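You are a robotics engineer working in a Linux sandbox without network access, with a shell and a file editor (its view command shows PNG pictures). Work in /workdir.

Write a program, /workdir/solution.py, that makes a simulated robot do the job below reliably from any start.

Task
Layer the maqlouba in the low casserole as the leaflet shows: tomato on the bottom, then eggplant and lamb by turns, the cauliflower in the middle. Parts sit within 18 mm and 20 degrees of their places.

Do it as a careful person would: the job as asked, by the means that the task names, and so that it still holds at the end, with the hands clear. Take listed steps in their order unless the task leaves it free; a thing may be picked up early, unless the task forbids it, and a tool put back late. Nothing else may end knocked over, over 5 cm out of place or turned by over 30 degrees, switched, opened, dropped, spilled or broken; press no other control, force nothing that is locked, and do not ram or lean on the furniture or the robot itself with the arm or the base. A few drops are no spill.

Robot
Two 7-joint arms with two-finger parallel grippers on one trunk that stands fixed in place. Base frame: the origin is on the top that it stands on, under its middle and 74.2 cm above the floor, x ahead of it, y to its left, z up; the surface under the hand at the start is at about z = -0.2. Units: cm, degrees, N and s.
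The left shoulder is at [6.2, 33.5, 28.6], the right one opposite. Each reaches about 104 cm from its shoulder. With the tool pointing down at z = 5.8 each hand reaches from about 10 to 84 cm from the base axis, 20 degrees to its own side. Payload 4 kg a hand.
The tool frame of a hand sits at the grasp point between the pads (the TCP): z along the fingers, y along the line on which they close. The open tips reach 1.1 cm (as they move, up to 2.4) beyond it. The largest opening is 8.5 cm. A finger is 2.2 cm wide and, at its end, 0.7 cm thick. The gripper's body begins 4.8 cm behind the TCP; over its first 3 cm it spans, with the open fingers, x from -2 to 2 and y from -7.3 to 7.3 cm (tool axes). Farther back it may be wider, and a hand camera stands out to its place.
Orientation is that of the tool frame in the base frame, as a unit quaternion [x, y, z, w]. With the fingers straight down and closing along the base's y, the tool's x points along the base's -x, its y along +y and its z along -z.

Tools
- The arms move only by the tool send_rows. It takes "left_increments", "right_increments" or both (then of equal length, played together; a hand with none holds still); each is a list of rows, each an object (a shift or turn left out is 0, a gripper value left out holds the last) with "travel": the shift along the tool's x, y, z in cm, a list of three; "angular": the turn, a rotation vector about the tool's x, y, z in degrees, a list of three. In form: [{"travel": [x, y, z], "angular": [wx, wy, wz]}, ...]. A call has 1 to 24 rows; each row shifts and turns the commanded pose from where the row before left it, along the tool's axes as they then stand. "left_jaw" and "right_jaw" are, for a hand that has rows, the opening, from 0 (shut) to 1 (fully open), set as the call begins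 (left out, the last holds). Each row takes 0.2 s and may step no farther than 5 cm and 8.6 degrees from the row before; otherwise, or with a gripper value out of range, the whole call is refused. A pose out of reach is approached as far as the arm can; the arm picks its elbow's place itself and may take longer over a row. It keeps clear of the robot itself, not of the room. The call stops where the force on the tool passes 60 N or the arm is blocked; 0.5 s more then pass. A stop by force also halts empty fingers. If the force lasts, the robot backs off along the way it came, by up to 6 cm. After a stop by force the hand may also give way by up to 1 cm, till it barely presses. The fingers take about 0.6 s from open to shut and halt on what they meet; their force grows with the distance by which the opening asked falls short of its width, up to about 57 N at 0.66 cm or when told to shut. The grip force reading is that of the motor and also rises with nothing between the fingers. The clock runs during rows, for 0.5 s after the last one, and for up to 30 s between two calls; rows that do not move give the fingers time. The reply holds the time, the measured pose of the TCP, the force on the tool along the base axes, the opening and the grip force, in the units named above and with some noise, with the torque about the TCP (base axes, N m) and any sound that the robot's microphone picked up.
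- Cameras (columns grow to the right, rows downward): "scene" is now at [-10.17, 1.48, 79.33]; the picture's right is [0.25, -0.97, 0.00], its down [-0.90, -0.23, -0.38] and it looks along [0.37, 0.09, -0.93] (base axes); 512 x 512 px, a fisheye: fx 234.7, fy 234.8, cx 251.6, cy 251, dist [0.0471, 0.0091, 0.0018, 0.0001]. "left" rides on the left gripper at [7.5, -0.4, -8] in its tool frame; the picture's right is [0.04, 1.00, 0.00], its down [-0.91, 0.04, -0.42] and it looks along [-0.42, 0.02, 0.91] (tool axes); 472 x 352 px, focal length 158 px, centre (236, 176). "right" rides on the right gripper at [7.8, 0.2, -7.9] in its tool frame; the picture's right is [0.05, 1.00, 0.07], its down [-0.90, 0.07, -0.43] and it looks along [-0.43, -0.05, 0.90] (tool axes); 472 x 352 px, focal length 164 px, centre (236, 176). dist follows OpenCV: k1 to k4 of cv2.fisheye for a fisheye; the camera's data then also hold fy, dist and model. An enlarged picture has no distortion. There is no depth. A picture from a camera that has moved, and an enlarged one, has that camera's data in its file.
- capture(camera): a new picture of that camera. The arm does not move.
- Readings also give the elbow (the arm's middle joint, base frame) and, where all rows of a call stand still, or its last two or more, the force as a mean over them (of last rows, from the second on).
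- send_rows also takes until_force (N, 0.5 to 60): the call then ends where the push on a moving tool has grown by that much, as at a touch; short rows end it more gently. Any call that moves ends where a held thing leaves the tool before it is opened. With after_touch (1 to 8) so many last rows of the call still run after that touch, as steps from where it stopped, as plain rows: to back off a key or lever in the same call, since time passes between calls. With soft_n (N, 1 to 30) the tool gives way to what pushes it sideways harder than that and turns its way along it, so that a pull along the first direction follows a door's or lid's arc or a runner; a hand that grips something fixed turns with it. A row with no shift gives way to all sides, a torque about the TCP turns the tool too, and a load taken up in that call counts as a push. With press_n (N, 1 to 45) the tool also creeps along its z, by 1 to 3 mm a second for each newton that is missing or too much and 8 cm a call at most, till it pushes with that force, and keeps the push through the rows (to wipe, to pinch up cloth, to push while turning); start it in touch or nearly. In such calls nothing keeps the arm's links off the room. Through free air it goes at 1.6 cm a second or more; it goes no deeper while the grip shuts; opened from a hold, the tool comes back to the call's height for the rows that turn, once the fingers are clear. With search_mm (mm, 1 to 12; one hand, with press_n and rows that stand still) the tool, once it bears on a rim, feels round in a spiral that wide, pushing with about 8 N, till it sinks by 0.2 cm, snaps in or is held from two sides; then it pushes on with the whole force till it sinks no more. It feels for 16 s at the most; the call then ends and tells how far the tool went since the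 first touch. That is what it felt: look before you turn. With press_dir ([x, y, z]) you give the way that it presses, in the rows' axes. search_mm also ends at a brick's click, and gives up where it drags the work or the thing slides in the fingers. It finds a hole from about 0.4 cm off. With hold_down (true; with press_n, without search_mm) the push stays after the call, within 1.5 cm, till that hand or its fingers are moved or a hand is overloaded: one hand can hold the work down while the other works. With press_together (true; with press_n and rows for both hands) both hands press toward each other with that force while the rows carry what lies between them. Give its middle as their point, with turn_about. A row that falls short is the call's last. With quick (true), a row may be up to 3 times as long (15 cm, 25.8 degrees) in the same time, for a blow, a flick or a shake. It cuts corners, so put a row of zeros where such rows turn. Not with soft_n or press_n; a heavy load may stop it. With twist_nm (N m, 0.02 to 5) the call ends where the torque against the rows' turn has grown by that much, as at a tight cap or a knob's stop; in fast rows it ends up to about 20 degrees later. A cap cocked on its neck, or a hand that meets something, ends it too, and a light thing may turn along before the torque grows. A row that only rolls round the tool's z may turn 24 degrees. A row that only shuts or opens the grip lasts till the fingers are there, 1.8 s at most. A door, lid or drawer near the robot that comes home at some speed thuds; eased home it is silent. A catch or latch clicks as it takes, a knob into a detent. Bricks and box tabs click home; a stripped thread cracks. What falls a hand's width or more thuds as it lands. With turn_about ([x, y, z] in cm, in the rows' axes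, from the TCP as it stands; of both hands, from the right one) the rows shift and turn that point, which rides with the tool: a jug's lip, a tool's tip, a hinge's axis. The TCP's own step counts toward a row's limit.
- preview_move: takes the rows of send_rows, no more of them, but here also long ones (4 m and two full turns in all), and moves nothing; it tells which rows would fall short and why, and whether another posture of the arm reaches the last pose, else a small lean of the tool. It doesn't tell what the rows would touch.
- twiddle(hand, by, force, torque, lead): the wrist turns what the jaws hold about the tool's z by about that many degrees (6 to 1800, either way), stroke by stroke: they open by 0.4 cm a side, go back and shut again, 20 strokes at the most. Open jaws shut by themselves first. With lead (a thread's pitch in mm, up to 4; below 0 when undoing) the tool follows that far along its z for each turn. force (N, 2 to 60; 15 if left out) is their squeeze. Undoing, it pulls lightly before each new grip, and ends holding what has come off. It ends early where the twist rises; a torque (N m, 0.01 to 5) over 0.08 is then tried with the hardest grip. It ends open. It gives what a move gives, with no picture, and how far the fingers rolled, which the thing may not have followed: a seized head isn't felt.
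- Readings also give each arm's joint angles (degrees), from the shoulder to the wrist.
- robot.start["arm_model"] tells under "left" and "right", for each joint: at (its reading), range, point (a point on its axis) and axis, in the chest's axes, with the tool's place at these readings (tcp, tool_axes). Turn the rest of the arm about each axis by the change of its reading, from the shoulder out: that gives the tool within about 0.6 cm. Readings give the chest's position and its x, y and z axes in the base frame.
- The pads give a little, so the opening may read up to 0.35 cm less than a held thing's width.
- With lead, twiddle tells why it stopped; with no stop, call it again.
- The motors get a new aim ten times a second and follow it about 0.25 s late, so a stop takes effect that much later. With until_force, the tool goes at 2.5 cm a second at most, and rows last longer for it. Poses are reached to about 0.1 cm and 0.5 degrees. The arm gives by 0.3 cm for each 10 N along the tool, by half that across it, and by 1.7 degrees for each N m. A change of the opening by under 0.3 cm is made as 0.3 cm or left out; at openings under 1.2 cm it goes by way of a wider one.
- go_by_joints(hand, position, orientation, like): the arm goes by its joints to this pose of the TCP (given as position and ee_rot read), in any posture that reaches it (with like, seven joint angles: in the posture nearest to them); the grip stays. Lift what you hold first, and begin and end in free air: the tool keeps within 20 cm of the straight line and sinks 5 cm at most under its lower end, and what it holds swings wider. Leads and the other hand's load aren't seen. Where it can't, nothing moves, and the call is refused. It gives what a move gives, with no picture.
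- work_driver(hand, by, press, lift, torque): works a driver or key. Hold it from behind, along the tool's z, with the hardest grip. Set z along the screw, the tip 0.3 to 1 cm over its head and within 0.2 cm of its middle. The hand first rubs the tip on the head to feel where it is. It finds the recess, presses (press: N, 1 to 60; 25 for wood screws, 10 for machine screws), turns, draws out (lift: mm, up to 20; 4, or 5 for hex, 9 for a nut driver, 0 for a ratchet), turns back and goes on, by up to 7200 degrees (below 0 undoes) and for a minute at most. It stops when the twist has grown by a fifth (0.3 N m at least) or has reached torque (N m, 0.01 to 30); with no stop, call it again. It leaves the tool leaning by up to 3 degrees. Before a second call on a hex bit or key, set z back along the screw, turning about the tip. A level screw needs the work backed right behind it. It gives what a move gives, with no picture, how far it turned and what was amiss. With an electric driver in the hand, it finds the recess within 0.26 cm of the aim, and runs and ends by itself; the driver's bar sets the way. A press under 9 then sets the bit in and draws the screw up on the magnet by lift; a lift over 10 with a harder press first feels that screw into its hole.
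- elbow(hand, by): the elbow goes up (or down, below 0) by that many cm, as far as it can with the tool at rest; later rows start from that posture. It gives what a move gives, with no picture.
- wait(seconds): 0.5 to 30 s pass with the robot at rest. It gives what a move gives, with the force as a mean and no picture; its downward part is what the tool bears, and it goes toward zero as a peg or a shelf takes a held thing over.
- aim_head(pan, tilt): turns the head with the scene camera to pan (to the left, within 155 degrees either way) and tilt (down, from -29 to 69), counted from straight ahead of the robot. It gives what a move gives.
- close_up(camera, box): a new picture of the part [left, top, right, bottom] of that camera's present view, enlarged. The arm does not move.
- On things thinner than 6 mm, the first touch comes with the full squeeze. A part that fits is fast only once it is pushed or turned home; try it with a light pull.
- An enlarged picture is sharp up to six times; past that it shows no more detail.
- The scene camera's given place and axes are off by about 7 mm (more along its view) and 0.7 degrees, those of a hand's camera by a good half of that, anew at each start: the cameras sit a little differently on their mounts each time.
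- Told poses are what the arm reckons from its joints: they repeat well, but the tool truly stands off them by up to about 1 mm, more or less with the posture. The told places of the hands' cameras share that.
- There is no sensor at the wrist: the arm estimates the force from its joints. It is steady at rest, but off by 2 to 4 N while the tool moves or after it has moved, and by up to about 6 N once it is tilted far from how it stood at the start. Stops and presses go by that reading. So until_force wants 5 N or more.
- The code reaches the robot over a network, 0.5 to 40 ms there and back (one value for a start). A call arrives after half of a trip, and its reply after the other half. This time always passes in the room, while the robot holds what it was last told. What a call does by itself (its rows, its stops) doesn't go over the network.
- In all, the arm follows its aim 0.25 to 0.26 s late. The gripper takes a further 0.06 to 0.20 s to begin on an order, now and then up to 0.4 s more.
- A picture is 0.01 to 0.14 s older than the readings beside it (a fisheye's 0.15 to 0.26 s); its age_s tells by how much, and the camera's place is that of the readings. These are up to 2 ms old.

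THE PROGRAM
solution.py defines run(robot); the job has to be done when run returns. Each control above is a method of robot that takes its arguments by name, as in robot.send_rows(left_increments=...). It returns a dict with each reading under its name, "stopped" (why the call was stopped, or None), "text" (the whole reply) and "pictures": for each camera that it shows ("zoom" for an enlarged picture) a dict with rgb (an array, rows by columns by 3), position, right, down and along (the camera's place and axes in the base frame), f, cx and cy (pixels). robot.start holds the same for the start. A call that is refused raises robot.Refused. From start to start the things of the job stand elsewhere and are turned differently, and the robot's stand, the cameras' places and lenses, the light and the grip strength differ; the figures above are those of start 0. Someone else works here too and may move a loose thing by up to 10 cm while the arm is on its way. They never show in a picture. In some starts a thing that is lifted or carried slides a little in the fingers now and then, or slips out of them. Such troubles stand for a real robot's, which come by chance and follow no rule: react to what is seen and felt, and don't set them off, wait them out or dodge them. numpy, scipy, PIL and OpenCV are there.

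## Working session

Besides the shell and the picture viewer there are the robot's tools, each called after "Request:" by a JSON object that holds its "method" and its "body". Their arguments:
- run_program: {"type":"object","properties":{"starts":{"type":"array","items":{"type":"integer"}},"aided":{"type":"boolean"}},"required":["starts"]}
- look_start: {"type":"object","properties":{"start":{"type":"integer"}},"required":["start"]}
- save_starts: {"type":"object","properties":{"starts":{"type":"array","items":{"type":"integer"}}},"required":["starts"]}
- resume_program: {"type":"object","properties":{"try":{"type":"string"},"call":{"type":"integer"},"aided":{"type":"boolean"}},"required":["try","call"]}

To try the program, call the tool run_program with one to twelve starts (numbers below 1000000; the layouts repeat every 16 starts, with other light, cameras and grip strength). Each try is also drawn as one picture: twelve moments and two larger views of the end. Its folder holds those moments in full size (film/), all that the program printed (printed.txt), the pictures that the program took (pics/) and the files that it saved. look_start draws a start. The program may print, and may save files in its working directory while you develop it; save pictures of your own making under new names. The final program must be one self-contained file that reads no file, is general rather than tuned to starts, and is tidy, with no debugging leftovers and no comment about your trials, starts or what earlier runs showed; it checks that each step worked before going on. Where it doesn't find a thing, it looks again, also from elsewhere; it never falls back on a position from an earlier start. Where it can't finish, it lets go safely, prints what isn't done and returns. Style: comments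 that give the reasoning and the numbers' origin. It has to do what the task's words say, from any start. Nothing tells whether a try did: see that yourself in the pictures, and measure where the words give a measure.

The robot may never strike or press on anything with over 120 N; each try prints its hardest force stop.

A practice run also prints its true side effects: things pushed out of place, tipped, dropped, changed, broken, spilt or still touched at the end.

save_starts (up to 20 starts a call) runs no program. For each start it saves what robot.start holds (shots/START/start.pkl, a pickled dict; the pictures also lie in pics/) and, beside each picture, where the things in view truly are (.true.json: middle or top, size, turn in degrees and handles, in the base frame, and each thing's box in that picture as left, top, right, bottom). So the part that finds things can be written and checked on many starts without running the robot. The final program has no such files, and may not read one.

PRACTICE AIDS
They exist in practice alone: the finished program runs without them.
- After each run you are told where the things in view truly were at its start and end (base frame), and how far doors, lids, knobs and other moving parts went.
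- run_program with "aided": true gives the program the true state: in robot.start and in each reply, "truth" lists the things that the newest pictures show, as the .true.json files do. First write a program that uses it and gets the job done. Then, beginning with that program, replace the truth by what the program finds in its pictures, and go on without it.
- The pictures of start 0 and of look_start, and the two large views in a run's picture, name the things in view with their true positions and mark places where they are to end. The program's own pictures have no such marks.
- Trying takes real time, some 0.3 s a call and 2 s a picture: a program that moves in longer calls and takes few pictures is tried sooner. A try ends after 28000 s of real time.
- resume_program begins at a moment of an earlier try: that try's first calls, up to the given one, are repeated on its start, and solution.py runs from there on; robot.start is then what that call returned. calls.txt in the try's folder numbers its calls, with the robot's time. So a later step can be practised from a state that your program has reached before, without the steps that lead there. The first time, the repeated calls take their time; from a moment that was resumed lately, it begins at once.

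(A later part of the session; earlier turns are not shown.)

```bash
cd /workdir && cat src/f_plan.py && cat src/b_arm.py
```

```text
# --------------------------------------------------------------------------------------------
# Planning: what is to be moved next, how to grip it and how to lay it down
# --------------------------------------------------------------------------------------------
# About three times each kind's weight, and far under the 7 N that dent soft food.
GRIP_FORCES = {'tomato': 1.0, 'eggplant': 1.0, 'lamb': 1.5, 'cauliflower': 1.2}
FIRMEST_GRIP = 3.5      # the last resort with slick pads; beyond it the jaws drive on by themselves
# How far each kind yields to the jaws under one to two newtons.
GIVES = {'tomato': 0.3, 'eggplant': 0.13, 'lamb': 0.13, 'cauliflower': 0.13}
LIFT = 4.0          # the last stretch to a piece, and the first away with it
DETOUR = 5.0        # the cost of putting a piece down outside to grip it anew


@dataclass
class Grasp:
    cost: float
    position: np.ndarray
    axes: np.ndarray
    near: np.ndarray        # the position from which the fingers go down beside the piece
    width: float
    opening: float
    held: Piece             # the piece in the tool frame


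@dataclass
class Release:
    cost: float
    position: np.ndarray
    axes: np.ndarray


def in_place(piece, place):
    """The task allows 1.8 cm and 20 degrees; the rest of that is left for errors of measurement.
    Slices are alike on both faces, and only the lamb has a length. A chunk with one end off its
    tomato lies 0.6 cm too low, and a floret on its round side stands 0.8 cm too high."""
    turned = np.abs(wrap(angle_between(piece.axes.T, place.axes.T), 180))
    tilt = turned[2] if piece.kind in SLICE_PROFILES else piece.tilt
    off = piece.centre - place.centre
    return (piece.kind == place.kind and not piece.fallen and tilt < 15 and norm(off) < 1.25
            and (piece.kind != 'lamb' or turned[0] < 15 and off[2] > -0.35)
            and (piece.kind != 'cauliflower' or off[2] < 0.5))


def overlap(a, b):
    return level_distance(a.centre, b.centre) < (a.size[1] + b.size[1]) / 2


def lies_on(upper, lower):
    return upper.centre[2] > lower.centre[2] + 0.4 and overlap(upper, lower)


def open_places(world):
    return [(step, place) for step, place in world.pot.places()
            if not any(in_place(piece, place) for piece in world.inside)]


def next_places(world):
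    """The open places of the leaflet's first unfinished step."""
    places = open_places(world)
    return [place for step, place in places if step == places[0][0]]


def strays(pieces, pot):
    places = pot.places()
    return [piece for piece in pieces if not any(in_place(piece, place) for _, place in places)]


def in_the_way(world):
    """The topmost piece in the casserole that is out of place or lies on one that is, or None."""
    return max((piece for stray in strays(world.inside, world.pot) for piece in world.inside
                if piece is stray or lies_on(piece, stray)),
               key=lambda piece: piece.centre[2], default=None)


def detours(world, arm, held, source):
    """The ways to put a piece down on a clearing: how it would lie, its spins and their costs.

    One regrip turns a piece by at most a quarter, and less from a cramped spot, so it may have
    to rest on another face first. It has to do so where the hand can lean far to both sides.
    """
    spins = np.arange(0, 360, 30)
    spin, lean = grid(spins, (-40, 25))     # the wrist allows more with the camera underneath
    axes = turn_about(UP, spin + 90) @ FINGERS_DOWN @ turn_about(CLOSING, lean)
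    clearings = []
    for point in world.clearings:
        cost = world.cost(arm, point + 2.2 * UP - 1.1 * axes[..., 2], axes, 6.5, target=source)
        either_way_round = cost.reshape(2, -1, 2).sum(axis=2).min(axis=0, initial=20)
        clearings.append((point, 3 * effort(arm, point), np.tile(either_way_round, 2)))
    clearings.sort(key=lambda each: each[1] + each[2].min())
    rests = {'lamb': LAMB_RESTS, 'cauliflower': ((0, 0, 0), (135, 0, 0))}
    for tip, (point, awkward, cramped) in product(rests.get(held.kind, ((0, 0, 0),)),
                                                  clearings[:4]):
        lying = replace(held, axes=turn(tip))
        cramped = any(tip) * np.roll(cramped, 3 if tip[1] else 0)       # jaws along the hinge
        yield (replace(lying, centre=point + lying.reach(-UP) * UP), spins,
               DETOUR * (1 + (norm(tip) / 60) ** 2) + awkward + cramped)


def plan_release(world, arm, held, width, source=None, limit=BLOCKED):
    """The cheapest pose at which to let go of a piece, if one costs less than `limit`: over one
    of the next places that is free, or else over a clearing. `source` is where the piece lies
    now, if it hasn't been taken yet."""
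    spins = np.arange(0, 360, 180 if held.kind == 'lamb' else 15)
    others = [piece for piece in strays(world.inside, world.pot) if piece is not source]
    targets = [(place, spins, 0 * spins) for place in next_places(world)
               if place.kind == held.kind and not held.fallen
               and not any(overlap(place, other) for other in others)]
    if limit > DETOUR:
        targets += detours(world, arm, held, source)
    best = Release(limit, None, None)
    for target, spins, detour in targets:
        if detour.min() >= best.cost:
            continue
        # A piece may be let go a little tilted or off its place if that gives the hand room; over
        # a clearing, a little high. The floret has to be righted in one go, which takes more of
        # both: it falls on its cut face from tilts of up to 48 degrees.
        leeway, offsets = 20, around(0.6, 0.3)[:, None] * target.axes[:, 1]
        if detour.any():
            leeway, highest = (40, 3.0) if held.kind == 'cauliflower' else (20, 1.2)
            offsets = np.linspace(0 * UP, highest * UP, 4)
        which, slack, offset = grid(range(len(spins)), around(leeway, 10.0), range(len(offsets)))
        axes = (turn_about(UP, spins[which]) @ target.axes @ held.axes.T
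                @ turn_about(CLOSING, slack))
        # The piece ends on the surface, unless the pads would touch that first.
        down = -axes[:, 2]
        pads = tip_reach(width) * down[:, 2] + np.abs(down[:, :2]) @ [PAD_HALF_WIDTH, width / 2]
        height = (target.centre[2] - target.reach(-UP)
                  + np.maximum(down @ held.centre + held.reach(down), pads + 0.1))
        position = at_height(target.centre - axes @ held.centre, height) + offsets[offset]
        cost = (detour[which] + leeway / 7 * (slack / leeway) ** 2 + (1 - down[:, 2])
                + (norm(offsets[offset]) / 0.6) ** 1.5
                + world.cost(arm, position, axes, width + 0.6, held, source)
                + world.strain(arm, at_height(position, world.travel_height(arm)), axes) / 2
                + world.distrust(arm, position, axes))
        if source is None:      # of nearly equal poses, the nearest
            cost += (level_distance(position, arm.position) / 60
                     + norm(turn_vector(arm.axes.T @ axes)) / 300)
        i = np.argmin(cost)
        if cost[i] < best.cost:
            best = Release(cost[i], position[i], axes[i])
    return best


def grasps(world, arm, piece, skew):
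    """For each way of holding a piece, the grasp with most room. Where the direction of the jaws
    matters, `skew` turns them from the best one; 45 is the farthest."""
    standing = np.argmax(np.abs(piece.axes[2])) if piece.kind == 'lamb' else 2
    upward = piece.axes[:, standing] * np.sign(piece.axes[2, standing])
    height = piece.size[standing]
    # `ways` are the lines on which the jaws may close, with the piece's width along them; `gaps`
    # say how high over its underside the pads end, with the cost of holding it less deeply.
    if piece.kind == 'lamb':
        sides = (turn_about(upward, skew) @ piece.axes).T
        widths = np.maximum(piece.size, piece.reach(sides) + piece.reach(-sides))
        ways = [(sign * sides[[i]], widths[i])
                for i in range(3) if i != standing for sign in (1, -1)]
        upward = UP if standing != 2 and angle_between(upward, UP) < 14 else upward
        gaps = ((0.7, 0), (1.6, 1.3))
    elif piece.kind == 'cauliflower' and piece.tilt > 90:
        # It is righted about the line on which the jaws close, as the hand leans farthest so.
        hinge = heading(bearing(np.cross(UP, upward)) + 2 * skew)
        ways, upward = [(sign * hinge[None], piece.size[0]) for sign in (1, -1)], UP
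        gaps = ((0.7, 0), (1.3, 1.3))
    else:
        ways = [] if skew else [(heading(np.arange(0.0, 360, 10)) @ piece.axes.T, piece.size[0])]
        gaps = ((0.45 if piece.kind == 'cauliflower' else 0.2, 0),)
    # Which face is up can't be told well on a chunk that leans steeply or a floret that is hemmed
    # in, so these count as fallen until they have been put down on a clearing.
    taken = replace(piece, fallen=(piece.kind == 'lamb' and angle_between(upward, UP) > 25
                                   or piece.kind == 'cauliflower' and piece in world.inside))
    for (closing, width), (gap, shallow), tilt in product(ways, gaps, around(52.5, 7.5)):
        across = unit(np.cross(upward, closing))
        closing = np.cross(across, upward)
        axes = (np.stack([across, closing, np.cross(across, closing)], axis=-1)
                @ turn([0, tilt, 0]))
        # A tilted pad stands on a corner. Its cross-section at the height of the grip is centred
        # on the piece.
        rise, slope = max(height / 2 - gap, 0.6), np.radians(abs(tilt) + 1e-6)
        middle = min(rise / np.tan(2 * slope),
                     PAD_HALF_WIDTH / np.cos(slope) - rise * np.tan(slope))
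        side = 1 if tilt >= 0 else -1
        position = (piece.centre + (gap - height / 2) * upward
                    + side * (PAD_HALF_WIDTH * axes[..., 0] - middle * across)
                    - tip_reach(width - 0.15) * axes[..., 2])
        near = position + LIFT * unit(UP - closing[:, 2:] * closing)
        above = at_height(under_open_sky(near), world.travel_height(arm))
        # A chunk's ends are lumpy and taper; pads that cover only part of them roll or slide off.
        loose = shallow + (tilt / 30) ** 2
        by_ends = width > 1.1 * piece.size[1]
        common = (loose + by_ends * min(0.3 + 2 * loose, 2.6) + 6 * closing[:, 2] ** 2
                  + world.cost(arm, above, axes, width + 1.8, target=piece) / 2
                  + world.distrust(arm, position, axes))
        options = []
        for opening, narrow in ((width + 1.8, 0), (width + 0.9, 0.6)):
            cost = common + narrow + np.maximum(
                *(world.cost(arm, each, axes, opening, target=piece) for each in (near, position)))
            if piece.ledge is not None and gap < BOARD_THICKNESS:
                finger = np.abs(unit(piece.ledge) @ axes)[:, :2] @ [1.5, opening / 2 + 1.3]
                cost += np.clip(finger + 0.3 - norm(piece.ledge), 0, 1) * 3
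            i = np.argmin(cost)
            options.append(Grasp(cost[i], position[i], axes[i], near[i], width, opening,
                                 taken.moved(-position[i] @ axes[i], axes[i].T)))
        yield min(options, key=lambda grasp: grasp.cost)


def plan_grasp(world, arm, piece):
    """The grasp for which taking the piece and laying it down cost least together, or None."""
    best, least = None, BLOCKED
    for skew in (0, 15, -15, 30, -30, 45):
        awry = np.sqrt(abs(skew))       # such a grip may turn the piece, so it is a late resort
        if awry >= least:
            break
        for grasp in sorted(grasps(world, arm, piece, skew), key=lambda each: each.cost):
            if awry + grasp.cost >= least:
                break
            release = plan_release(world, arm, grasp.held, grasp.width, piece,
                                   least - awry - grasp.cost)
            if release.position is not None:
                best, least = grasp, awry + grasp.cost + release.cost
    return best


def effort(arm, point):
    """Roughly how awkward a point is for an arm; it works best some 42 cm from its own foot and
    over 30 cm from that of the other arm."""
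    own, other = level_distance(point, arm.shoulder * [[1, 1, 1], [1, -1, 1]])
    return ((own - 42) / 25) ** 2 + (max(30 - other, 0) / 12) ** 2


# --------------------------------------------------------------------------------------------
# The arms
# --------------------------------------------------------------------------------------------
FULL_OPENING = 8.5
PAD_HALF_WIDTH = 1.1
TOUCH_FORCE = 6.0       # just over the 2 to 4 N by which the force estimate errs in motion
IDLE_FORCE = 0.4        # empty jaws at rest read up to 0.3 N


def tip_reach(opening):
    """How far the fingertips stand beyond the TCP: they swing on 5.7 cm links, from 1.1 cm when
    open to 2.4 cm when shut."""
    return np.sqrt(5.7 ** 2 - (opening / 2 - 0.6) ** 2) - 3.28


class Arm:
    """One arm with its gripper and camera. A pose is a position and a matrix of tool axes."""

    def __init__(self, robot, side):
        self.robot, self.side = robot, side
        start = robot.start
        model = start['arm_model'][side]
        joints = np.array(model['point']) + start['chest position']
        self.shoulder = np.array([*joints[0, :2], joints[1, 2]])
        self.upper_arm = norm(joints[3] - joints[1])
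        self.forearm = norm(joints[5] - joints[3])
        self.hand = norm(np.array(model['tcp']) - model['point'][5])
        # The arms are mirror images: joints 1, 3, 5 and 7 count in opposite senses.
        self.sense = np.sign(model['axis'][0][2])
        self.readings = start
        self.position, self.axes = self.measured_pose()     # the commanded pose
        # The camera in the tool frame, and the error of that mounting once it is known.
        view = View.of(start['pictures'][side])
        self.mount = replace(view, position=(view.position - self.position) @ self.axes,
                             axes=self.axes.T @ view.axes)
        self.camera_error = np.zeros(6)
        self.held = None        # the piece between the fingers, in the tool frame
        self.held_width = 0.0
        self.caught = False     # whether the wrist or forearm has met something

    def read(self, name):
        return np.array(self.readings[f'{self.side}_{name}'], float)

    @property
    def opening(self):
        return float(self.read('gripper_width'))

    @property
    def grip_force(self):
        return float(self.read('finger_force'))

    def measured_pose(self):
        return self.read('position'), Rotation.from_quat(self.read('ee_rot')).as_matrix()

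    def posture(self, position, axes):
        """Wrist, elbow and the angles of joints 5 to 7 with the elbow straight above the line
        from shoulder to wrist, which is near what the arm picks itself."""
        along = axes[..., 2]
        wrist = position - self.hand * along
        span = norm(wrist - self.shoulder)[..., None]
        toward = (wrist - self.shoulder) / span
        hinge = unit(np.cross(UP, toward))
        ahead = (self.upper_arm ** 2 + span ** 2 - self.forearm ** 2) / (2 * span)
        rise = np.sqrt(np.maximum(self.upper_arm ** 2 - ahead ** 2, 0))
        elbow = self.shoulder + ahead * toward + rise * np.cross(toward, hinge)
        forearm = unit(wrist - elbow)
        wrist_hinge = unit(np.cross(forearm, along))
        return (wrist, elbow, angle_about(forearm, hinge, wrist_hinge),
                angle_between(forearm, along), angle_about(along, -axes[..., 1], wrist_hinge))

    def extremes(self, position, axes):
        """The hand's outermost points: the TCP, the camera and the wrist."""
        return position + np.array([0 * UP, self.mount.position, -self.hand * UP]) @ axes.T

    def to_polar(self, position, axes, roll_near=None):
        """A pose as the wrist's distance and bearing from the shoulder's axis, the TCP's height,
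        and the tool's lean (two numbers) and roll as seen along that bearing. Straight lines in
        these numbers go round the arm's own foot and keep joint 7 away from its stop."""
        offset = position - self.hand * axes[:, 2] - self.shoulder
        local = turn_about(UP, -bearing(offset)) @ axes
        lean = swing(-UP, local[:, 2])
        if roll_near is None:
            roll_near = self.posture(position, axes)[4]
        roll = roll_near + wrap(bearing(turn(-lean) @ local[:, 0]) - roll_near)
        return np.array([norm(offset[:2]), bearing(offset), position[2], *lean[:2], roll])

    def from_polar(self, polar):
        distance, direction, height, lean_x, lean_y, roll = np.moveaxis(polar, -1, 0)
        lean = turn(np.stack([lean_x, lean_y, np.zeros_like(roll)], axis=-1))
        axes = turn_about(UP, direction) @ lean @ turn_about(UP, roll) @ FINGERS_DOWN
        position = (self.shoulder + distance[..., None] * heading(direction)
                    + self.hand * axes[..., 2])
        position[..., 2] = height
        return position, axes

    def polar(self):
        return self.to_polar(self.position, self.axes, self.sense * self.read('joint angles')[6])

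    def rows(self, poses):
        position, axes = self.position, self.axes
        rows = []
        for next_position, next_axes in poses:
            rows.append({'travel': ((next_position - position) @ axes).tolist(),
                         'angular': turn_vector(axes.T @ next_axes).tolist()})
            position, axes = next_position, next_axes
        return rows

    def follow(self, poses, opening=None, **options):
        """Go through the poses, one a row; return why the arm stopped early, or None."""
        if opening is not None:
            options[f'{self.side}_jaw'] = float(np.clip(opening / FULL_OPENING, 0, 1))
        for first in range(0, len(poses), 24):
            part = poses[first:first + 24]
            self.readings = self.robot.send_rows(
                **{f'{self.side}_increments': self.rows(part)}, **options)
            position, axes = self.measured_pose()
            stopped = self.readings['stopped']
            if not stopped and norm(position - part[-1][0]) > 1.0:
                stopped = 'the arm fell short'
            self.position, self.axes = (position, axes) if stopped else part[-1]
            if stopped:
                self.caught |= 'blocked' in stopped
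                return stopped
        return None

    def line(self, position, axes=None, step=2.0):
        """Poses along a straight line from the commanded pose, at most `step` and 6 degrees
        apart."""
        shift = position - self.position
        twist = np.zeros(3) if axes is None else turn_vector(self.axes.T @ axes)
        count = int(max(norm(shift) / step, norm(twist) / 6.0)) + 1
        return [(self.position + share * shift, self.axes @ turn(share * twist))
                for share in np.arange(1, count + 1) / count]

    def curve(self, corners, step=3.0):
        """Poses through corners in polar form, at most `step` and 7 degrees apart. The first and
        last rows are short, so that a held piece isn't jerked and pictures after it are sharp."""
        dense = np.concatenate([np.linspace(a, b, 60) for a, b in zip(corners, corners[1:])])
        position, axes = self.from_polar(dense)
        twist = norm(turn_vector(np.swapaxes(axes[:-1], 1, 2) @ axes[1:]))
        rows = np.cumsum([0, *np.maximum(norm(np.diff(position, axis=0)) / step, twist / 7.0)])
        lengths = np.array([0.3, 0.6, *[1.0] * max(int(rows[-1]), 0), 0.6, 0.3, 0.1, 0.0])
        marks = np.cumsum(lengths) / lengths.sum() * rows[-1]
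        polar = np.column_stack([np.interp(marks, rows, column) for column in dense.T])
        return list(zip(*self.from_polar(polar)))

    def go(self, poses, opening=None, **options):
        """Go through the poses. If something is in the way, go back by a few of them."""
        way = [(self.position, self.axes), *poses]
        stopped = self.follow(poses, opening, **options)
        if stopped and 'left the tool' not in stopped:
            here = self.extremes(self.position, self.axes)
            nearest = np.argmin([norm(self.extremes(*pose) - here).sum() for pose in way])
            self.follow(self.line(*way[max(nearest - 2, 0)]), until_force=2 * TOUCH_FORCE)
        if stopped:
            raise Setback(stopped)

    def go_to(self, position):
        if norm(position - self.position) > 0.01:
            self.go(self.line(position))

    def feel_way_to(self, position):
        """Go slowly until something is touched; return how far is left to go. Rows of 0.2 cm
        let the force overshoot by only a few newtons. The force estimate can fake a touch, so
        only one that comes again at the same spot counts."""
        left = np.inf
        while self.follow(self.line(position, step=0.2), until_force=TOUCH_FORCE):
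            before, left = left, norm(position - self.position)
            if left < 0.3 or left > before - 0.5 or self.caught:
                return left
        return 0.0

    def set_jaws(self, opening):
        self.follow([(self.position, self.axes)], opening)

    def squeeze(self, opening):
        """Close the jaws to an opening and return their force at rest. They make no move under
        0.3 cm, so they take a run-up."""
        self.set_jaws(opening + 0.6)
        self.set_jaws(opening)
        for _ in range(4):
            width, force = self.opening, self.grip_force
            self.readings = self.robot.wait(seconds=0.5)
            if abs(self.opening - width) < 0.06 and abs(self.grip_force - force) < 1.5:
                break
        return (force + self.grip_force) / 2

    def grip(self, width, give, force):
        """Close on a piece just until the jaws press with a force; return whether they feel it.
        Jaws that are held up a millimetre short may drive on with full force, which crushes food;
        so the steps are well under the piece's give, and shortest after the first touch."""
        self.set_jaws(width)        # this centres it
        opening = width - 0.6 * give
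        while (felt := self.squeeze(opening)) < force and opening > width - 1.1:
            opening -= give * (0.25 if felt > IDLE_FORCE else 0.4)
        return felt > IDLE_FORCE

    def feels_piece(self):
        """Whether the jaws press on something; a faint force is read several times."""
        forces = [self.grip_force]
        while len(forces) < 6 and np.mean(forces) < 2 * IDLE_FORCE:
            self.readings = self.robot.wait(seconds=0.5)
            forces.append(self.grip_force)
        return np.mean(forces) > 0.7 * IDLE_FORCE

    def raise_elbow(self):
        """The elbow drifts sideways over many moves; poses are planned with it on top."""
        if norm(self.read('elbow') - self.posture(self.position, self.axes)[1]) > 8:
            self.readings = self.robot.elbow(hand=self.side, by=20)

    def unwind(self):
        """Turn joint 3 to its middle and joint 1 against it. This leaves the hand where it is if
        the upper arm stands upright."""
        angles = self.read('joint angles')
        angles[[0, 2]] -= angles[2]
        self.readings = self.robot.go_by_joints(
            hand=self.side, position=self.position.tolist(), like=angles.tolist(),
            orientation=Rotation.from_matrix(self.axes).as_quat().tolist())
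        self.position, self.axes = self.measured_pose()

    def told_view(self, points=None):
        """A picture, enlarged on the points if any are given, with the camera as it is told."""
        if points is None:
            return View.of(self.robot.capture(camera=self.side)['pictures'][self.side])
        box = self.mount.box_round((points - self.position) @ self.axes)
        return View.of(self.robot.close_up(camera=self.side, box=box)['pictures']['zoom'])

    def view(self, points=None):
        return self.told_view(points).corrected(self.camera_error)
```

```bash
cd /workdir && cat src/c_world.py
```

```text
# --------------------------------------------------------------------------------------------
# What is known of the table, and how much room a pose has on it
# --------------------------------------------------------------------------------------------
BLOCKED = 100.0         # costs from here on mean that a pose can't be used
PLATE_RADIUS = 7.7      # a plate juts this far from the head's mast, 8 cm over the table


@dataclass(eq=False)
class Piece:
    """A piece of food. Its axes run along its length, its width and its thickness."""
    kind: str
    scale: float
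    centre: np.ndarray
    axes: np.ndarray = field(default_factory=lambda: np.eye(3))
    measured: bool = False      # whether its pose comes from close views
    score: float = 1.0          # how well its outline was seen
    tone: np.ndarray = None     # its brightness and colour
    fallen: bool = False        # whether it has tumbled, so that it has to be laid anew
    ledge: np.ndarray = None    # the way from its middle to a board's edge, if one is near

    @property
    def size(self):
        return self.scale * np.array(SIZES[self.kind])

    @property
    def tilt(self):
        return angle_between(self.axes[:, 2], UP)

    def reach(self, directions):
        """How far it reaches from its middle along directions."""
        return self.scale * np.max(directions @ self.axes @ surface(self.kind).T, axis=-1)

    def moved(self, shift, axes):
        return replace(self, centre=shift + axes @ self.centre, axes=axes @ self.axes)

    def distance(self, points):
        local = np.abs((points - self.centre) @ self.axes)
        half = self.size / 2
        if self.kind != 'lamb':
            sideways = norm(local[..., :2]) - half[0]
        elif self.measured:
            sideways = np.max(local[..., :2] - half[:2], axis=-1)
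        else:
            sideways = norm(local[..., :2]) - 1.1 * half[0]     # its turn isn't known
        # Heights are known better than outlines, so room above counts fourfold.
        over = local[..., 2] - half[2]
        return prism_distance(sideways, np.maximum(over, 4 * over))


@dataclass
class Pot:
    rim: np.ndarray         # the middle of the rim
    scale: float
    far_handle: float       # its bearing

    @property
    def table(self):
        return self.rim[2] - POT_HEIGHT * self.scale

    @property
    def floor(self):
        return self.rim - POT_DEPTH * self.scale * UP

    def holds(self, point):
        return level_distance(point, self.rim) < RIM_RADIUS * self.scale

    def places(self):
        """The pieces as they are to lie, each with the number of its step."""
        places = []
        for step, (kind, share, bearings) in enumerate(STEPS):
            height = SIZES[kind][2] / 2 + (kind != 'tomato') * SIZES['tomato'][2]
            for outward in self.far_handle + np.array(bearings, float):
                offset = self.scale * (share * RIM_RADIUS * heading(outward) + height * UP)
                places.append((step, Piece(kind, self.scale, self.floor + offset,
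                                           turn_about(UP, outward - 90), measured=True)))
        return places

    def distance(self, points, solid=True):
        local = np.abs((points - self.rim) @ turn_about(UP, self.far_handle)) / self.scale
        over = (points[..., 2] - self.rim[2]) / self.scale
        outside = norm(local[..., :2]) - RIM_RADIUS
        wall = outside if solid else np.maximum(outside, -outside - RIM_WIDTH)
        handle = np.maximum(local[..., 0] - HANDLE_REACH, local[..., 1] - HANDLE_HALF_WIDTH)
        # The handles lie within 2.5 cm under the rim.
        handle = prism_distance(np.maximum(handle, -outside), np.maximum(over, -over - 2.5))
        return self.scale * np.minimum(prism_distance(wall, over), handle)


@dataclass
class Leaflet:
    foot: np.ndarray        # the middle of its lower edge
    backward: float         # the bearing in which it leans

    def local(self, points):
        """Coordinates backward, to the left and upward from the foot."""
        return (points - self.foot) @ turn_about(UP, self.backward)

    def on_sheet(self, right, up):
        lean = np.radians(LEAFLET_LEAN)
        local = np.stack([up * np.sin(lean), -right, up * np.cos(lean)], axis=-1)
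        return self.foot + local @ turn_about(UP, self.backward).T

    def distance(self, points):
        back, left, up = np.moveaxis(self.local(points), -1, 0)
        lean = np.radians(LEAFLET_LEAN)
        wedge = np.maximum.reduce([up * np.sin(lean) - back * np.cos(lean), back - LEAFLET_DEPTH,
                                   up - LEAFLET_LENGTH * np.cos(lean)])
        return prism_distance(wedge, np.abs(left) - LEAFLET_WIDTH / 2)


def prism_distance(a, b):
    """The signed distance from a solid, given those along two directions at right angles."""
    return np.hypot(np.maximum(a, 0), np.maximum(b, 0)) + np.minimum(np.maximum(a, b), 0)


def tightness(value, least, ample):
    """A cost that is 0 for an ample value, 1 for the least acceptable one, and blocks beyond."""
    shortfall = np.maximum((ample - value) / (ample - least), 0)
    return shortfall ** 2 * np.where(shortfall > 1, 2 * BLOCKED, 1)


def under_open_sky(points):
    """The nearest points from which a piece can be lifted past the mast's plate."""
    outward = at_height(points, 0)
    return points + unit(outward) * np.maximum(PLATE_RADIUS + 4.5 - norm(outward), 0)[..., None]


def cheapest(position, axes, cost, count):
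    return [(position[i], axes[i]) for i in np.argsort(cost)[:count] if cost[i] < BLOCKED]


def hand_balls(arm, opening):
    """The hand as balls (x, y, z, radius) in the tool frame, measured on pictures of it."""
    half, tip = opening / 2, tip_reach(opening)
    pad = [(x, half + y, tip - back, 0) for x in (-1.1, 0, 1.1) for y in (0, 0.7)
           for back in (0, 1.2, 2.5)]
    backing = [(x, half + 1.3, tip - back, 0) for x in (-0.7, 0.7) for back in (0.6, 1.6, 2.8)]
    knuckle = [(x, half + 0.9, tip - 4.5, 0.8) for x in (-0.7, 0.7)]
    link = [ball for x in (-0.4, 0.4)
            for ball in np.linspace((x, half + 2.4, tip - 5.0, 0.7), (x, 6.1, -8.2, 0.7), 5)]
    body = [(0, 2, -6.8, 2), (0, 2, -8.6, 2.2), (2.7, 2.7, -10, 0), (-5.3, 1.6, -8.4, 0),
            (-5.3, 1.6, -12, 0), (6.3, 3, -15, 1.7)]
    side = np.array([*pad, *backing, *knuckle, *link, *body])
    wrist = [(0, 0, -z, 4.2) for z in (13, 17, 21, 25)] + [(0, 0, -arm.hand, 5.5)]
    camera = [(*(arm.mount.position - 1.7 * arm.mount.axes[:, 2]), 2.1)]
    return np.vstack([side, side * [1, -1, 1, 1], wrist, camera])


def segment_distance(points, a, b):
    share = np.clip(dot(points - a, b - a) / dot(b - a, b - a), 0, 1)
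    return norm(points - a - share[..., None] * (b - a))


def plain_paths(start, goal):
    """The corners of paths between poses in polar form: the direct one, then some that keep
    higher or nearer to the arm's foot."""
    yield [start, goal]
    for distance, height in product((np.inf, 35, 26, 19), (0, 16, 22, 33)):
        bends = np.array([start, goal])
        bends[:, 0] = np.minimum(bends[:, 0], distance)
        bends[:, 2] = max(height, start[2], goal[2])
        yield [start, *bends, goal]


def winding_paths(start, goal):
    """Paths through two poses that are scattered round and above the direct way."""
    scatter = np.random.default_rng(0).normal(size=(150, 2, 6)) * (10, 15, 8, 12, 12, 25)
    scatter[..., 2] = np.abs(scatter[..., 2])
    for offsets in scatter:
        yield [start, *(np.linspace(start, goal, 4)[1:3] + offsets), goal]


class World:
    """The things on the table as last seen, and the choice of poses and paths among them."""

    def __init__(self, arms, pot, leaflet):
        self.arms, self.pot, self.leaflet = arms, pot, leaflet
        self.outside = []       # pieces outside the casserole, sure and unsure ones
        self.inside = []        # pieces in the casserole, in their places or not
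        self.clearings = []     # flat, free spots from which pieces were taken
        self.failed = []        # (arm, position, axes) of poses at which something went wrong
        # Walls aren't looked for. The leaflet stands square to the table, and the stretch to its
        # left and right in which the arms stand or food has been seen is taken as free.
        self.free = [0.0, 0.0]
        for arm in arms:
            self.note_free(arm.shoulder)
        self.visited = [arm.shoulder for arm in arms]       # points at which hands have been

    def note_free(self, point):
        left = self.leaflet.local(point)[1]
        self.free = [min(self.free[0], left), max(self.free[1], left)]

    def note_visit(self, arm):
        self.visited += list(arm.extremes(arm.position, arm.axes))

    def known_part(self, arm, poses):
        """How many of a path's first poses go no farther to the side than hands have been."""
        been = self.leaflet.local(np.array(self.visited))[:, 1]
        for count, pose in enumerate(poses):
            left = self.leaflet.local(arm.extremes(*pose))[:, 1]
            if left.min() < been.min() - 0.5 or left.max() > been.max() + 0.5:
                return count
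        return len(poses)

    def depth_in_free(self, points):
        back, left, _ = np.moveaxis(self.leaflet.local(points), -1, 0)
        return np.minimum.reduce([left - self.free[0], self.free[1] - left,
                                  LEAFLET_DEPTH - 5 - back])

    def other(self, arm):
        return self.arms[1 - self.arms.index(arm)]

    def travel_height(self, arm):
        """The TCP's least height on the way: what hangs under it clears the rim by 2 cm."""
        return self.pot.rim[2] + (3.5 if arm.held is None else 5.5)

    def frame_distance(self, points):
        """From the robot's fixed parts: the mast, which leans back to the head, its foot and its
        plate, and the arms' columns."""
        from_mast, height = norm(points[..., :2]), points[..., 2]
        parts = [segment_distance(points, 10 * UP, np.array([-16, 0, 75])) - 2.5,
                 prism_distance(from_mast - 4.8, height - 10),
                 prism_distance(from_mast - PLATE_RADIUS, np.abs(height - 12) - 4)]
        parts += [segment_distance(points, at_height(arm.shoulder, 0), arm.shoulder)
                  - np.interp(height, (15, 24), (4.8, 7)) for arm in self.arms]
        return np.minimum.reduce(parts)

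    def sight_clearance(self, point, cameras):
        """How far the lines of sight to a point pass from the big things that could hide it."""
        lines = point + np.linspace(0.03, 0.8, 25)[:, None] * (cameras - point)[..., None, :]
        return np.minimum.reduce([self.frame_distance(lines), self.leaflet.distance(lines),
                                  self.pot.distance(lines, solid=False)]).min(axis=-1)

    @staticmethod
    def strain(arm, position, axes):
        """The cost of poses for the joints. The elbow's range lets the wrist be 24.3 to 73.5 cm
        from the shoulder; near a stop or with a straight wrist the elbow would swing out."""
        wrist, _, twist, bend, roll = arm.posture(position, axes)
        span = norm(wrist - arm.shoulder)
        return (tightness(span, 26.5, 31) + tightness(span, 72.5, 67)
                + tightness(level_distance(wrist, arm.shoulder), 14, 20)
                + 2 * tightness(np.abs(twist), 117, 60) + tightness(bend, 113, 100)
                + 0.5 * tightness(bend, 5, 15) + tightness(np.abs(roll), 160, 95))

    def cost(self, arm, position, axes, opening, held=None, target=None, passing=False):
        """The cost of each of many poses. The fingers may carry `held` (given in the tool frame);
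        `target` is no obstacle. A hand that is only passing stays out of the casserole and
        farther from things."""
        total = self.strain(arm, position, axes)
        usable = passing | (total < BLOCKED)
        position, axes = position[usable], axes[usable]
        balls = hand_balls(arm, opening)
        if held is not None:
            edge = heading(np.arange(0.0, 360, 45)) * (held.size - held.size[2]) / 2
            balls = np.vstack([balls, np.column_stack(
                [held.centre + edge @ held.axes.T, np.full(8, held.size[2] / 2)])])
        points = position[:, None] + balls[:, :3] @ np.swapaxes(axes, 1, 2)
        wrist, elbow = arm.posture(position, axes)[:2]
        forearm = np.stack([wrist + share * (elbow - wrist) for share in (0.25, 0.5)], axis=1)
        points = np.concatenate([points, forearm], axis=1)
        radii = np.append(balls[:, 3], [4.5, 4.5])
        # Only fingertips at work may go close to the leaflet, or lower than the boards' tops.
        at_work = np.append(balls[:, 2] > -2.0, [False, False]) & (not passing)
        height = points[..., 2] - self.pot.table

        def gap(distances):
            return np.min(distances - radii, axis=1)

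        other = self.other(arm)
        joints = [other.position, *other.posture(other.position, other.axes)[:2], other.shoulder]
        robot = [segment_distance(points, a, b) - radius
                 for a, b, radius in zip(joints, joints[1:], (10, 7, 7))]
        extra = 1.0 if passing else 0.0
        cost = (tightness(gap(self.pot.distance(points, passing)), 0.3 + extra, 1.3 + 2 * extra)
                + 2 * tightness(gap(self.leaflet.distance(points) + at_work), 1.2, 4.0)
                + tightness(gap(np.minimum.reduce([*robot, self.frame_distance(points)])), 1.5, 4.5)
                + tightness(gap(height + np.where(at_work, 1.0, -BOARD_THICKNESS)), 0.8, 1.1))
        for piece in self.outside + self.inside:
            near = norm(position - piece.centre) < 20
            if piece is not target and near.any() and (piece.measured or piece.score > SURE_SPOT):
                least, ample = (-0.15, 0.6) if piece.measured else (-0.5, 1.3)
                cost[near] += tightness(gap(piece.distance(points[near])),
                                        least + extra, ample + extra)
        # A wall may stand a hand's width beyond the outermost piece, and a sill or shelf may
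        # jut from it, so the wrist should rather not lean out.
        room = gap(self.depth_in_free(points) + np.interp(height, (12, 18), (5, 1)))
        total[usable] += cost + 10 * tightness(room, -8, 0)
        return total

    def distrust(self, arm, position, axes):
        """A cost for poses like those that failed, so that the next try is a different one."""
        cost = np.zeros(len(position))
        for failed_arm, failed_position, failed_axes in self.failed:
            if failed_arm is arm:
                alike = dot(axes[:, :, 1], failed_axes[:, 1])
                cost += ((level_distance(position, failed_position) < 3)
                         * (2 * alike ** 4 + 0.5 * np.maximum(alike, 0)))
        return cost

    def route(self, arm, position, axes):
        """The first roomy path to a pose, or else the cheapest that is passable."""
        opening = FULL_OPENING if arm.held is None else arm.opening
        for paths in (plain_paths, winding_paths):
            passable = []
            for poses in map(arm.curve, paths(arm.polar(), arm.to_polar(position, axes))):
                costs = self.cost(arm, *map(np.array, zip(*poses)), opening, arm.held, passing=True)
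                worse = costs.max() - max(costs[0], costs[-1])
                if worse < 0.2 and costs.max() < BLOCKED:
                    return poses
                if worse < BLOCKED / 2:
                    passable.append((costs.sum() + 0.05 * len(poses), poses))
            if passable:
                return min(passable, key=itemgetter(0))[1]
        raise NoPath('no path is free')

    def viewpoints(self, arm, point, height, unlike=()):
        """A few poses, best first, that put the camera about `height` over a point and a little
        beside it, far from the camera places `unlike`."""
        level = bearing(point - arm.shoulder)
        roll, lean, offset, side = grid(around(120, 30), (-45, -30, -15, 0, 15, 30),
                                        (6, 9, 13), np.arange(0, 360, 30))
        axes = (turn_about(heading(level + 90), lean) @ turn_about(UP, level + roll)
                @ FINGERS_DOWN)
        camera = point + height * UP + offset[:, None] * heading(level + side)
        position = camera - axes @ arm.mount.position
        # The fingertips come into the picture 35 degrees from the tool's z, and the picture ends
        # 22 degrees on the other side; the point needs some 12 degrees of room round it.
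        sight = np.einsum('ni,nij->nj', point - camera, axes)
        toward_fingers = np.degrees(np.arctan2(-sight[:, 0], sight[:, 2]))
        sideways = np.degrees(np.arctan2(np.abs(sight[:, 1]), sight[:, 2]))
        cost = (tightness(toward_fingers, 25, 16) + tightness(toward_fingers, -8, 6)
                + tightness(sideways, 38, 25))
        for earlier in unlike:
            cost += tightness(norm(camera - earlier), 0.35 * height, 0.75 * height)
        keep = cost < BLOCKED
        cost = (0.5 * cost + (lean / 60) ** 2 + (offset / 30) ** 2)[keep]
        position, axes = position[keep], axes[keep]
        cost += (self.cost(arm, position, axes, FULL_OPENING, passing=True)
                 + np.minimum(self.sight_clearance(point, camera[keep]) - 2.5, 0) ** 2 / 2
                 + np.abs(arm.posture(position, axes)[4] - arm.polar()[5]) / 300
                 + self.distrust(arm, position, axes))
        return cheapest(position, axes, cost, 6)

    def over_pot(self, arm, roll, rim):
        """A pose in whose tool frame the rim's middle lies at `rim`."""
        level = bearing(self.pot.rim - arm.shoulder)
        lean = around(45, 5.0)
        axes = (turn_about(heading(level + 90), lean) @ turn_about(UP, level + roll)
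                @ FINGERS_DOWN)
        position = self.pot.rim - axes @ rim
        cost = self.cost(arm, position, axes, FULL_OPENING, passing=True) + (lean / 40) ** 2
        if cost.min() >= BLOCKED:
            raise NoPath("the hand can't look down on the casserole")
        return position[np.argmin(cost)], axes[np.argmin(cost)]

    def resting_poses(self, arm, point):
        """Roomy poses, best first, that leave the casserole and a point to the other arm. That in
        which the arm is already comes before nearly equal ones."""
        distance, direction, roll = grid((19, 24, 30), around(90, 10), (-45, 0, 45))
        level = np.zeros_like(roll)
        position, axes = arm.from_polar(
            np.column_stack([distance, direction, level + 24, level, level, roll]))
        apart = np.minimum(*(segment_distance(*(at_height(each, 0) for each in
                                                (position, work, self.other(arm).shoulder)))
                             for work in (self.pot.rim, point)))
        cost = (self.cost(arm, position, axes, FULL_OPENING, passing=True)
                + (np.minimum(apart - 38, 0) / 10) ** 2 + (np.abs(direction) + np.abs(roll)) / 500
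                + self.distrust(arm, position, axes) + 0.5 * (norm(position - arm.position) > 1))
        return cheapest(position, axes, cost, 30)
```

```bash
cd /workdir && cat src/a_head.py && cat dev/load.py && cat dev/ed.py && cat dev/sum.py
```

```text
"""Layer the maqlouba in the low casserole, in the order and pattern of the leaflet.

The head camera finds the casserole, the leaflet and the food. Each hand camera is then
calibrated on the casserole's rim. Piece by piece, a hand looks from two sides, fits the piece's
shape, picks the grasp with most room, grips softly, checks how the piece sits in the fingers
and where the casserole stands, lays the piece down and looks whether it lies in its place.

Lengths are in cm, angles in degrees and forces in N, in the base frame unless stated otherwise.
"""
from contextlib import suppress
from dataclasses import dataclass, field, replace
from functools import lru_cache
from itertools import combinations, product
from operator import itemgetter

import cv2
import numpy as np
from scipy import ndimage
from scipy.optimize import least_squares
from scipy.spatial.transform import Rotation

# --------------------------------------------------------------------------------------------
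# The things. Casserole and food share one scale, which is measured on the rim; these are their
# sizes at scale 1.
# --------------------------------------------------------------------------------------------
RIM_RADIUS = 12.75
RIM_WIDTH = 0.58
POT_HEIGHT = 8.43
POT_DEPTH = 8.05
HANDLE_REACH = 15.9        # from the casserole's axis
HANDLE_HALF_WIDTH = 4.2
SIZES = {'tomato': (5.51, 5.51, 1.23), 'eggplant': (5.93, 5.93, 1.54),
         'lamb': (4.88, 3.90, 3.19), 'cauliflower': (4.32, 4.32, 3.33)}
# A slice's side as (height, radius), in shares of its thickness and its diameter.
SLICE_PROFILES = {'tomato': ((-0.5, 0.485), (0, 0.5), (0.4, 0.495)),
                  'eggplant': ((-0.5, 0.47), (0, 0.495), (0.5, 0.482))}
# The floret is a ball, cut flat below; its widest part lies a little under its middle.
FLORET_PROFILE = ((-0.5, 0.366), (-0.35, 0.442), (-0.15, 0.495), (0.05, 0.483), (0.25, 0.402),
                  (0.48, 0.15))
# A lamb chunk is the hull of balls at these points, fitted to its outlines from all sides. Its
# lumps tell which face it lies on.
LAMB_BALL_RADIUS = 0.64
LAMB_BALLS = ((-1.78, -0.62, -0.75), (-1.32, -1.08, -1.07), (-1.56, -1.03, 0.66),
              (-1.70, 0.95, -1.06), (-1.76, 0.71, -1.02), (-1.54, 1.26, 0.53), (-1.17, 1.15, 0.98),
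              (1.57, -0.97, -0.20), (1.19, -1.15, -1.02), (1.32, -1.17, 0.67), (0.78, -1.15, 0.83),
              (1.80, 0.94, -0.43), (1.29, 1.28, -1.01), (1.30, 1.07, 0.97))
# The turns that put it on each of its six faces, the right one first.
LAMB_RESTS = ((0, 0, 0), (-80, 0, 0), (90, 0, 0), (180, 0, 0), (0, 90, 0), (0, -90, 0))
BOARD_THICKNESS = 1.25
LEAFLET_WIDTH, LEAFLET_LENGTH = 42.0, 29.7      # an A3 sheet
LEAFLET_LEAN, LEAFLET_DEPTH = 27.0, 19.3        # it leans back on a stand of this depth

# The leaflet's steps 2 to 6: the kind, its distance from the middle as a share of the rim's
# radius, and its bearings from the far handle, as measured in the drawing "from above". There a
# lamb chunk only just bridges two tomatoes, so these are drawn 2.5 degrees (0.3 cm) toward it.
STEPS = (('tomato', 0.0, (0,)),
         ('tomato', 0.546, (32.5, 87.5, 152.5, 207.5, 272.5, 327.5)),
         ('eggplant', 0.513, (0, 120, 240)),
         ('lamb', 0.476, (60, 180, 300)),
         ('cauliflower', 0.0, (0,)))

UP = np.array([0.0, 0.0, 1.0])
CLOSING = np.array([0.0, 1.0, 0.0])             # the line of the jaws, in the tool frame
FINGERS_DOWN = np.diag([1.0, -1.0, -1.0])       # tool axes with the camera toward +x


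class Setback(Exception):
    """A step didn't work; the job can go on after another look."""


class NoPath(Setback):
    """A pose can't be reached from here; the arm hasn't moved."""


# --------------------------------------------------------------------------------------------
# Geometry
# --------------------------------------------------------------------------------------------
def norm(v):
    return np.linalg.norm(v, axis=-1)


def unit(v):
    return v / (norm(v)[..., None] + 1e-12)


def dot(a, b):
    return np.sum(a * b, axis=-1)


def wrap(angle, period=360.0):
    return (angle + period / 2) % period - period / 2


def heading(angle):
    """Level unit vectors with the given bearings."""
    angle = np.radians(angle)
    return np.stack([np.cos(angle), np.sin(angle), np.zeros_like(angle)], axis=-1)


def bearing(v):
    return np.degrees(np.arctan2(v[..., 1], v[..., 0]))


def angle_between(a, b):
    return np.degrees(np.arctan2(norm(np.cross(a, b)), dot(a, b)))


def angle_about(axis, a, b):
    """The signed angle from a to b, both at right angles to the axis."""
    return np.degrees(np.arctan2(dot(axis, np.cross(a, b)), dot(a, b)))


def turn(vector):
    """Rotation matrices from rotation vectors."""
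    vector = np.array(vector, float)
    matrices = Rotation.from_rotvec(vector.reshape(-1, 3), degrees=True).as_matrix()
    return matrices.reshape(vector.shape + (3,))


def turn_vector(matrix):
    return Rotation.from_matrix(matrix).as_rotvec(degrees=True)


def turn_about(axis, angle):
    return turn(np.asarray(angle, float)[..., None] * axis)


def swing(a, b):
    """The shortest rotation vector that takes direction a to direction b."""
    return unit(np.cross(a, b)) * angle_between(a, b)[..., None]


def grid(*ranges):
    """Every combination of the given values, as one flat array for each range."""
    return [values.ravel() for values in np.meshgrid(*ranges, indexing='ij')]


def around(span, step):
    return np.arange(-round(span / step), round(span / step) + 1) * step


def tilts(span, step):
    """Rotations about level axes."""
    return turn(np.column_stack(grid(around(span, step), around(span, step), 0)))


def circle(centre, radius, count=36):
    return (np.asarray(centre)[..., None, :]
            + np.asarray(radius)[..., None, None] * heading(np.linspace(0, 360, count + 1)))


def polyline(corners, count):
    return np.concatenate([np.linspace(a, b, count, endpoint=False)
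                           for a, b in zip(corners, corners[1:])] + [corners[-1:]])


def crossing(starts, directions):
    """The point nearest to some lines."""
    across = np.array([np.eye(3) - np.outer(each, each) for each in unit(directions)])
    return np.linalg.solve(across.sum(axis=0), np.einsum('nij,nj->i', across, starts))


def level_distance(a, b):
    return norm((a - b)[..., :2])


def at_height(point, height):
    return point * [1, 1, 0] + np.asarray(height)[..., None] * UP


@dataclass
class View:
    """A picture with its camera; the columns of `axes` are right, down and along."""
    rgb: np.ndarray
    position: np.ndarray
    axes: np.ndarray
    focal: float
    centre: np.ndarray
    fisheye: np.ndarray = None

    @classmethod
    def of(cls, picture):
        axes = np.column_stack([picture[name] for name in ('right', 'down', 'along')])
        return cls(np.asarray(picture['rgb']), np.array(picture['position'], float), axes,
                   picture['f'], np.array([picture['cx'], picture['cy']]) - 0.5,
                   picture['dist'] if picture.get('model') == 'fisheye' else None)

    def corrected(self, error):
        """The same view with the camera shifted (error[:3]) and turned (error[3:]) in its axes."""
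        return replace(self, position=self.position + self.axes @ error[:3],
                       axes=self.axes @ turn(error[3:]))

    def project(self, points):
        local = (points - self.position) @ self.axes
        if self.fisheye is None:
            return self.centre + self.focal * local[..., :2] / np.maximum(local[..., 2:], 0.1)
        angle = np.arctan2(norm(local[..., :2]), local[..., 2])
        angle = angle * np.polyval([*self.fisheye[::-1], 1.0], angle ** 2)
        return self.centre + self.focal * unit(local[..., :2]) * angle[..., None]

    def on_level(self, pixels, height):
        """Where the rays through pixels of an undistorted picture meet a level plane."""
        rays = (pixels - self.centre) / self.focal @ self.axes[:, :2].T + self.axes[:, 2]
        return self.position + rays * (height - self.position[2]) / rays[..., 2:]

    def shows(self, points):
        pixels = self.project(points)
        return np.all((pixels >= 1) & (pixels <= np.array(self.rgb.shape[1::-1]) - 2), axis=-1)

    def sample(self, image, points):
        """The image's values where a two-dimensional array of points appears."""
        return cv2.remap(image, self.project(points).astype(np.float32), None, cv2.INTER_LINEAR,
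                         borderMode=cv2.BORDER_REPLICATE)

    def box_round(self, points):
        size = np.array(self.rgb.shape[1::-1])
        pixels = self.project(points)
        low = np.clip(pixels.min(axis=0), 0, size - 40)
        high = np.clip(pixels.max(axis=0), low + 40, size)
        return [int(value) for value in (*low, *high)]


import pickle,sys,os,numpy as np
np.set_printoptions(suppress=True,linewidth=200,precision=2)
G={'__name__':'sol'}
import types
sol=types.ModuleType('sol'); sys.modules['sol']=sol
src=''.join(open('/workdir/src/'+f).read() for f in sorted(os.listdir('/workdir/src')) if f.endswith('.py'))
open('/tmp/sol_all.py','w').write(src)
exec(compile(src,'/tmp/sol_all.py','exec'),sol.__dict__)
globals().update({k:v for k,v in sol.__dict__.items() if not k.startswith('__')})
sys.path.insert(0,'/workdir')
from montage import montage
def unplain(o):
    if isinstance(o,dict) and o.get('isview'): return View(**{k:v for k,v in o.items() if k!='isview'})
    if isinstance(o,dict) and o.get('cls'):
        c=globals()[o['cls']]; return c(**{k:unplain(v) for k,v in o.items() if k in c.__dataclass_fields__})
    if isinstance(o,tuple): return tuple(unplain(v) for v in o)
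    if isinstance(o,dict): return {k:unplain(v) for k,v in o.items()}
    if isinstance(o,list): return [unplain(v) for v in o]
    return o
def load(f): return unplain(pickle.load(open(f,'rb')))
def show(ims,cols,name,scale=1.0):
    out=[]
    for i in ims:
        i=np.asarray(i)
        if i.dtype!=np.uint8: i=np.clip(i,0,255).astype(np.uint8)
        if i.ndim==2: i=np.dstack([i]*3)
        out.append(np.ascontiguousarray(i[...,::-1]))
    montage(out,cols,f'/workdir/v/{name}.png',scale)
import glob
def surveys():
    return [(f.split('/')[-2].split('start')[1],load(f)) for f in sorted(glob.glob('/workdir/runs/*/survey.pkl')) if '010_' not in f]

def overlay(view,pieces,colours=((0,255,0),(0,128,255),(255,0,255)),size=None):
    im=np.ascontiguousarray(view.rgb.copy())
    for p,c in zip(pieces,list(colours)+[colours[-1]]*30):
        if p is None: continue
        for l in outlines(p,view):
            for q in view.project(p.centre+l): cv2.circle(im,(int(q[0]*8),int(q[1]*8)),12,c,-1,cv2.LINE_AA,3)
    if size:
        k=size/max(im.shape[:2]); im=cv2.resize(im,None,fx=k,fy=k,interpolation=cv2.INTER_AREA)
    return im
def rec(n): return load(glob.glob(f'/workdir/runs/{n:03d}_*/rec.pkl')[0])
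def world_of(r):
    arms=[]
    for d in r[2]:
        a=Arm.__new__(Arm); a.__dict__.update(d); arms.append(a)
    w=World.__new__(World); w.__dict__.update(r[3]); w.arms=arms
    by={a.side:a for a in arms}; w.failed=[(by[f[0]],*f[1:]) for f in w.failed]
    return w,[by.get(x,x) if isinstance(x,str) else x for x in r[4]]
def sub(f,a,b):
    f='/workdir/'+f if '/' in f else __import__('glob').glob(f'/workdir/src/{f}_*.py')[0]
    s=open(f).read(); assert s.count(a)==1,(f,s.count(a),a); open(f,'w').write(s.replace(a,b))
def between(f,a,b,new):
    f='/workdir/'+f if '/' in f else __import__('glob').glob(f'/workdir/src/{f}_*.py')[0]
    s=open(f).read(); assert s.count(a)==1,(f,s.count(a),a); i=s.index(a); j=s.index(b,i) if b else len(s); open(f,'w').write(s[:i]+new+s[j:])
import sys,glob,re,numpy as np
def vec(s): return np.array([float(x) for x in s.split()])
for d in sorted(glob.glob(f'/workdir/runs/{int(sys.argv[1]):03d}_start'+(sys.argv[2] if len(sys.argv)>2 else '*'))):
    L=open(d+'/log.txt').read().split('\n'); print('==',d.split('/')[-1]); t=''; out=[]; last=''; ez=[]
    for l in L:
        l=l.replace(' ledge',''); m=re.search(r'err \[(.*?)\] T(\d+)',l); bad=False
        if m:
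            e=vec(m[1]); bad=np.linalg.norm(e)>.5 or abs(int(re.findall(r' t(\d+) s',l)[-1])-int(m[2]))>9
        if 'inspect' in l:
            t=l.split()[0]
            if m: ez.append(e[2])
            if bad or 'None' in l: out.append(l)
        elif l.startswith('  review'):
            last=l
            if '!' in l or 'MISS' in l or bad: out.append(t+' review '+l.split()[1]+' '+' '.join(w for w in l.split() if '!' in w or 'MISS' in w)+(l.split('|')[1] if bad else ''))
        elif l.startswith('  hand'):
            if bad or np.linalg.norm(vec(re.search(r'd\[(.*?)\]',l)[1]))>.6 or float(l.split('F')[-1])<.25: out.append(t+l)
        elif l.startswith('  jaws'):
            if float(re.search(r'F([\d.]+)',l)[1])>5: out.append(t+l)
        elif l.startswith(('  grasp','  release')):
            if 'None' in l or float(re.search(r' c([\d.]+)',l)[1])>3.5: out.append(t+l)
        elif l.startswith(('  near','stock','calibrate','  locate_pot False')) or (l.startswith('  touched') and not t): pass
        elif 'STOP' in l and 'held thing' in l:
            if 'in row 1 ' in l or 'in row' not in l: out.append(t+' SPIKE? '+l[l.index('['):])
        elif l.startswith('  touched') and float(l.split()[2])<.3: pass
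        elif l.startswith('cpu'): out.append(l[l.index('}')+1:])
        elif l: out.append(t+' '+l.replace('Trying again: ','~').replace('; the commanded pose is now the measured one',''))
    for l in out[:int(sys.argv[3]) if len(sys.argv)>3 else 22]: print(re.sub(r' +',' ',l)[:170])
    print(len(out),'lines; ez',np.round([min(ez),max(ez)],2) if ez else '',last.split('|')[0])
```

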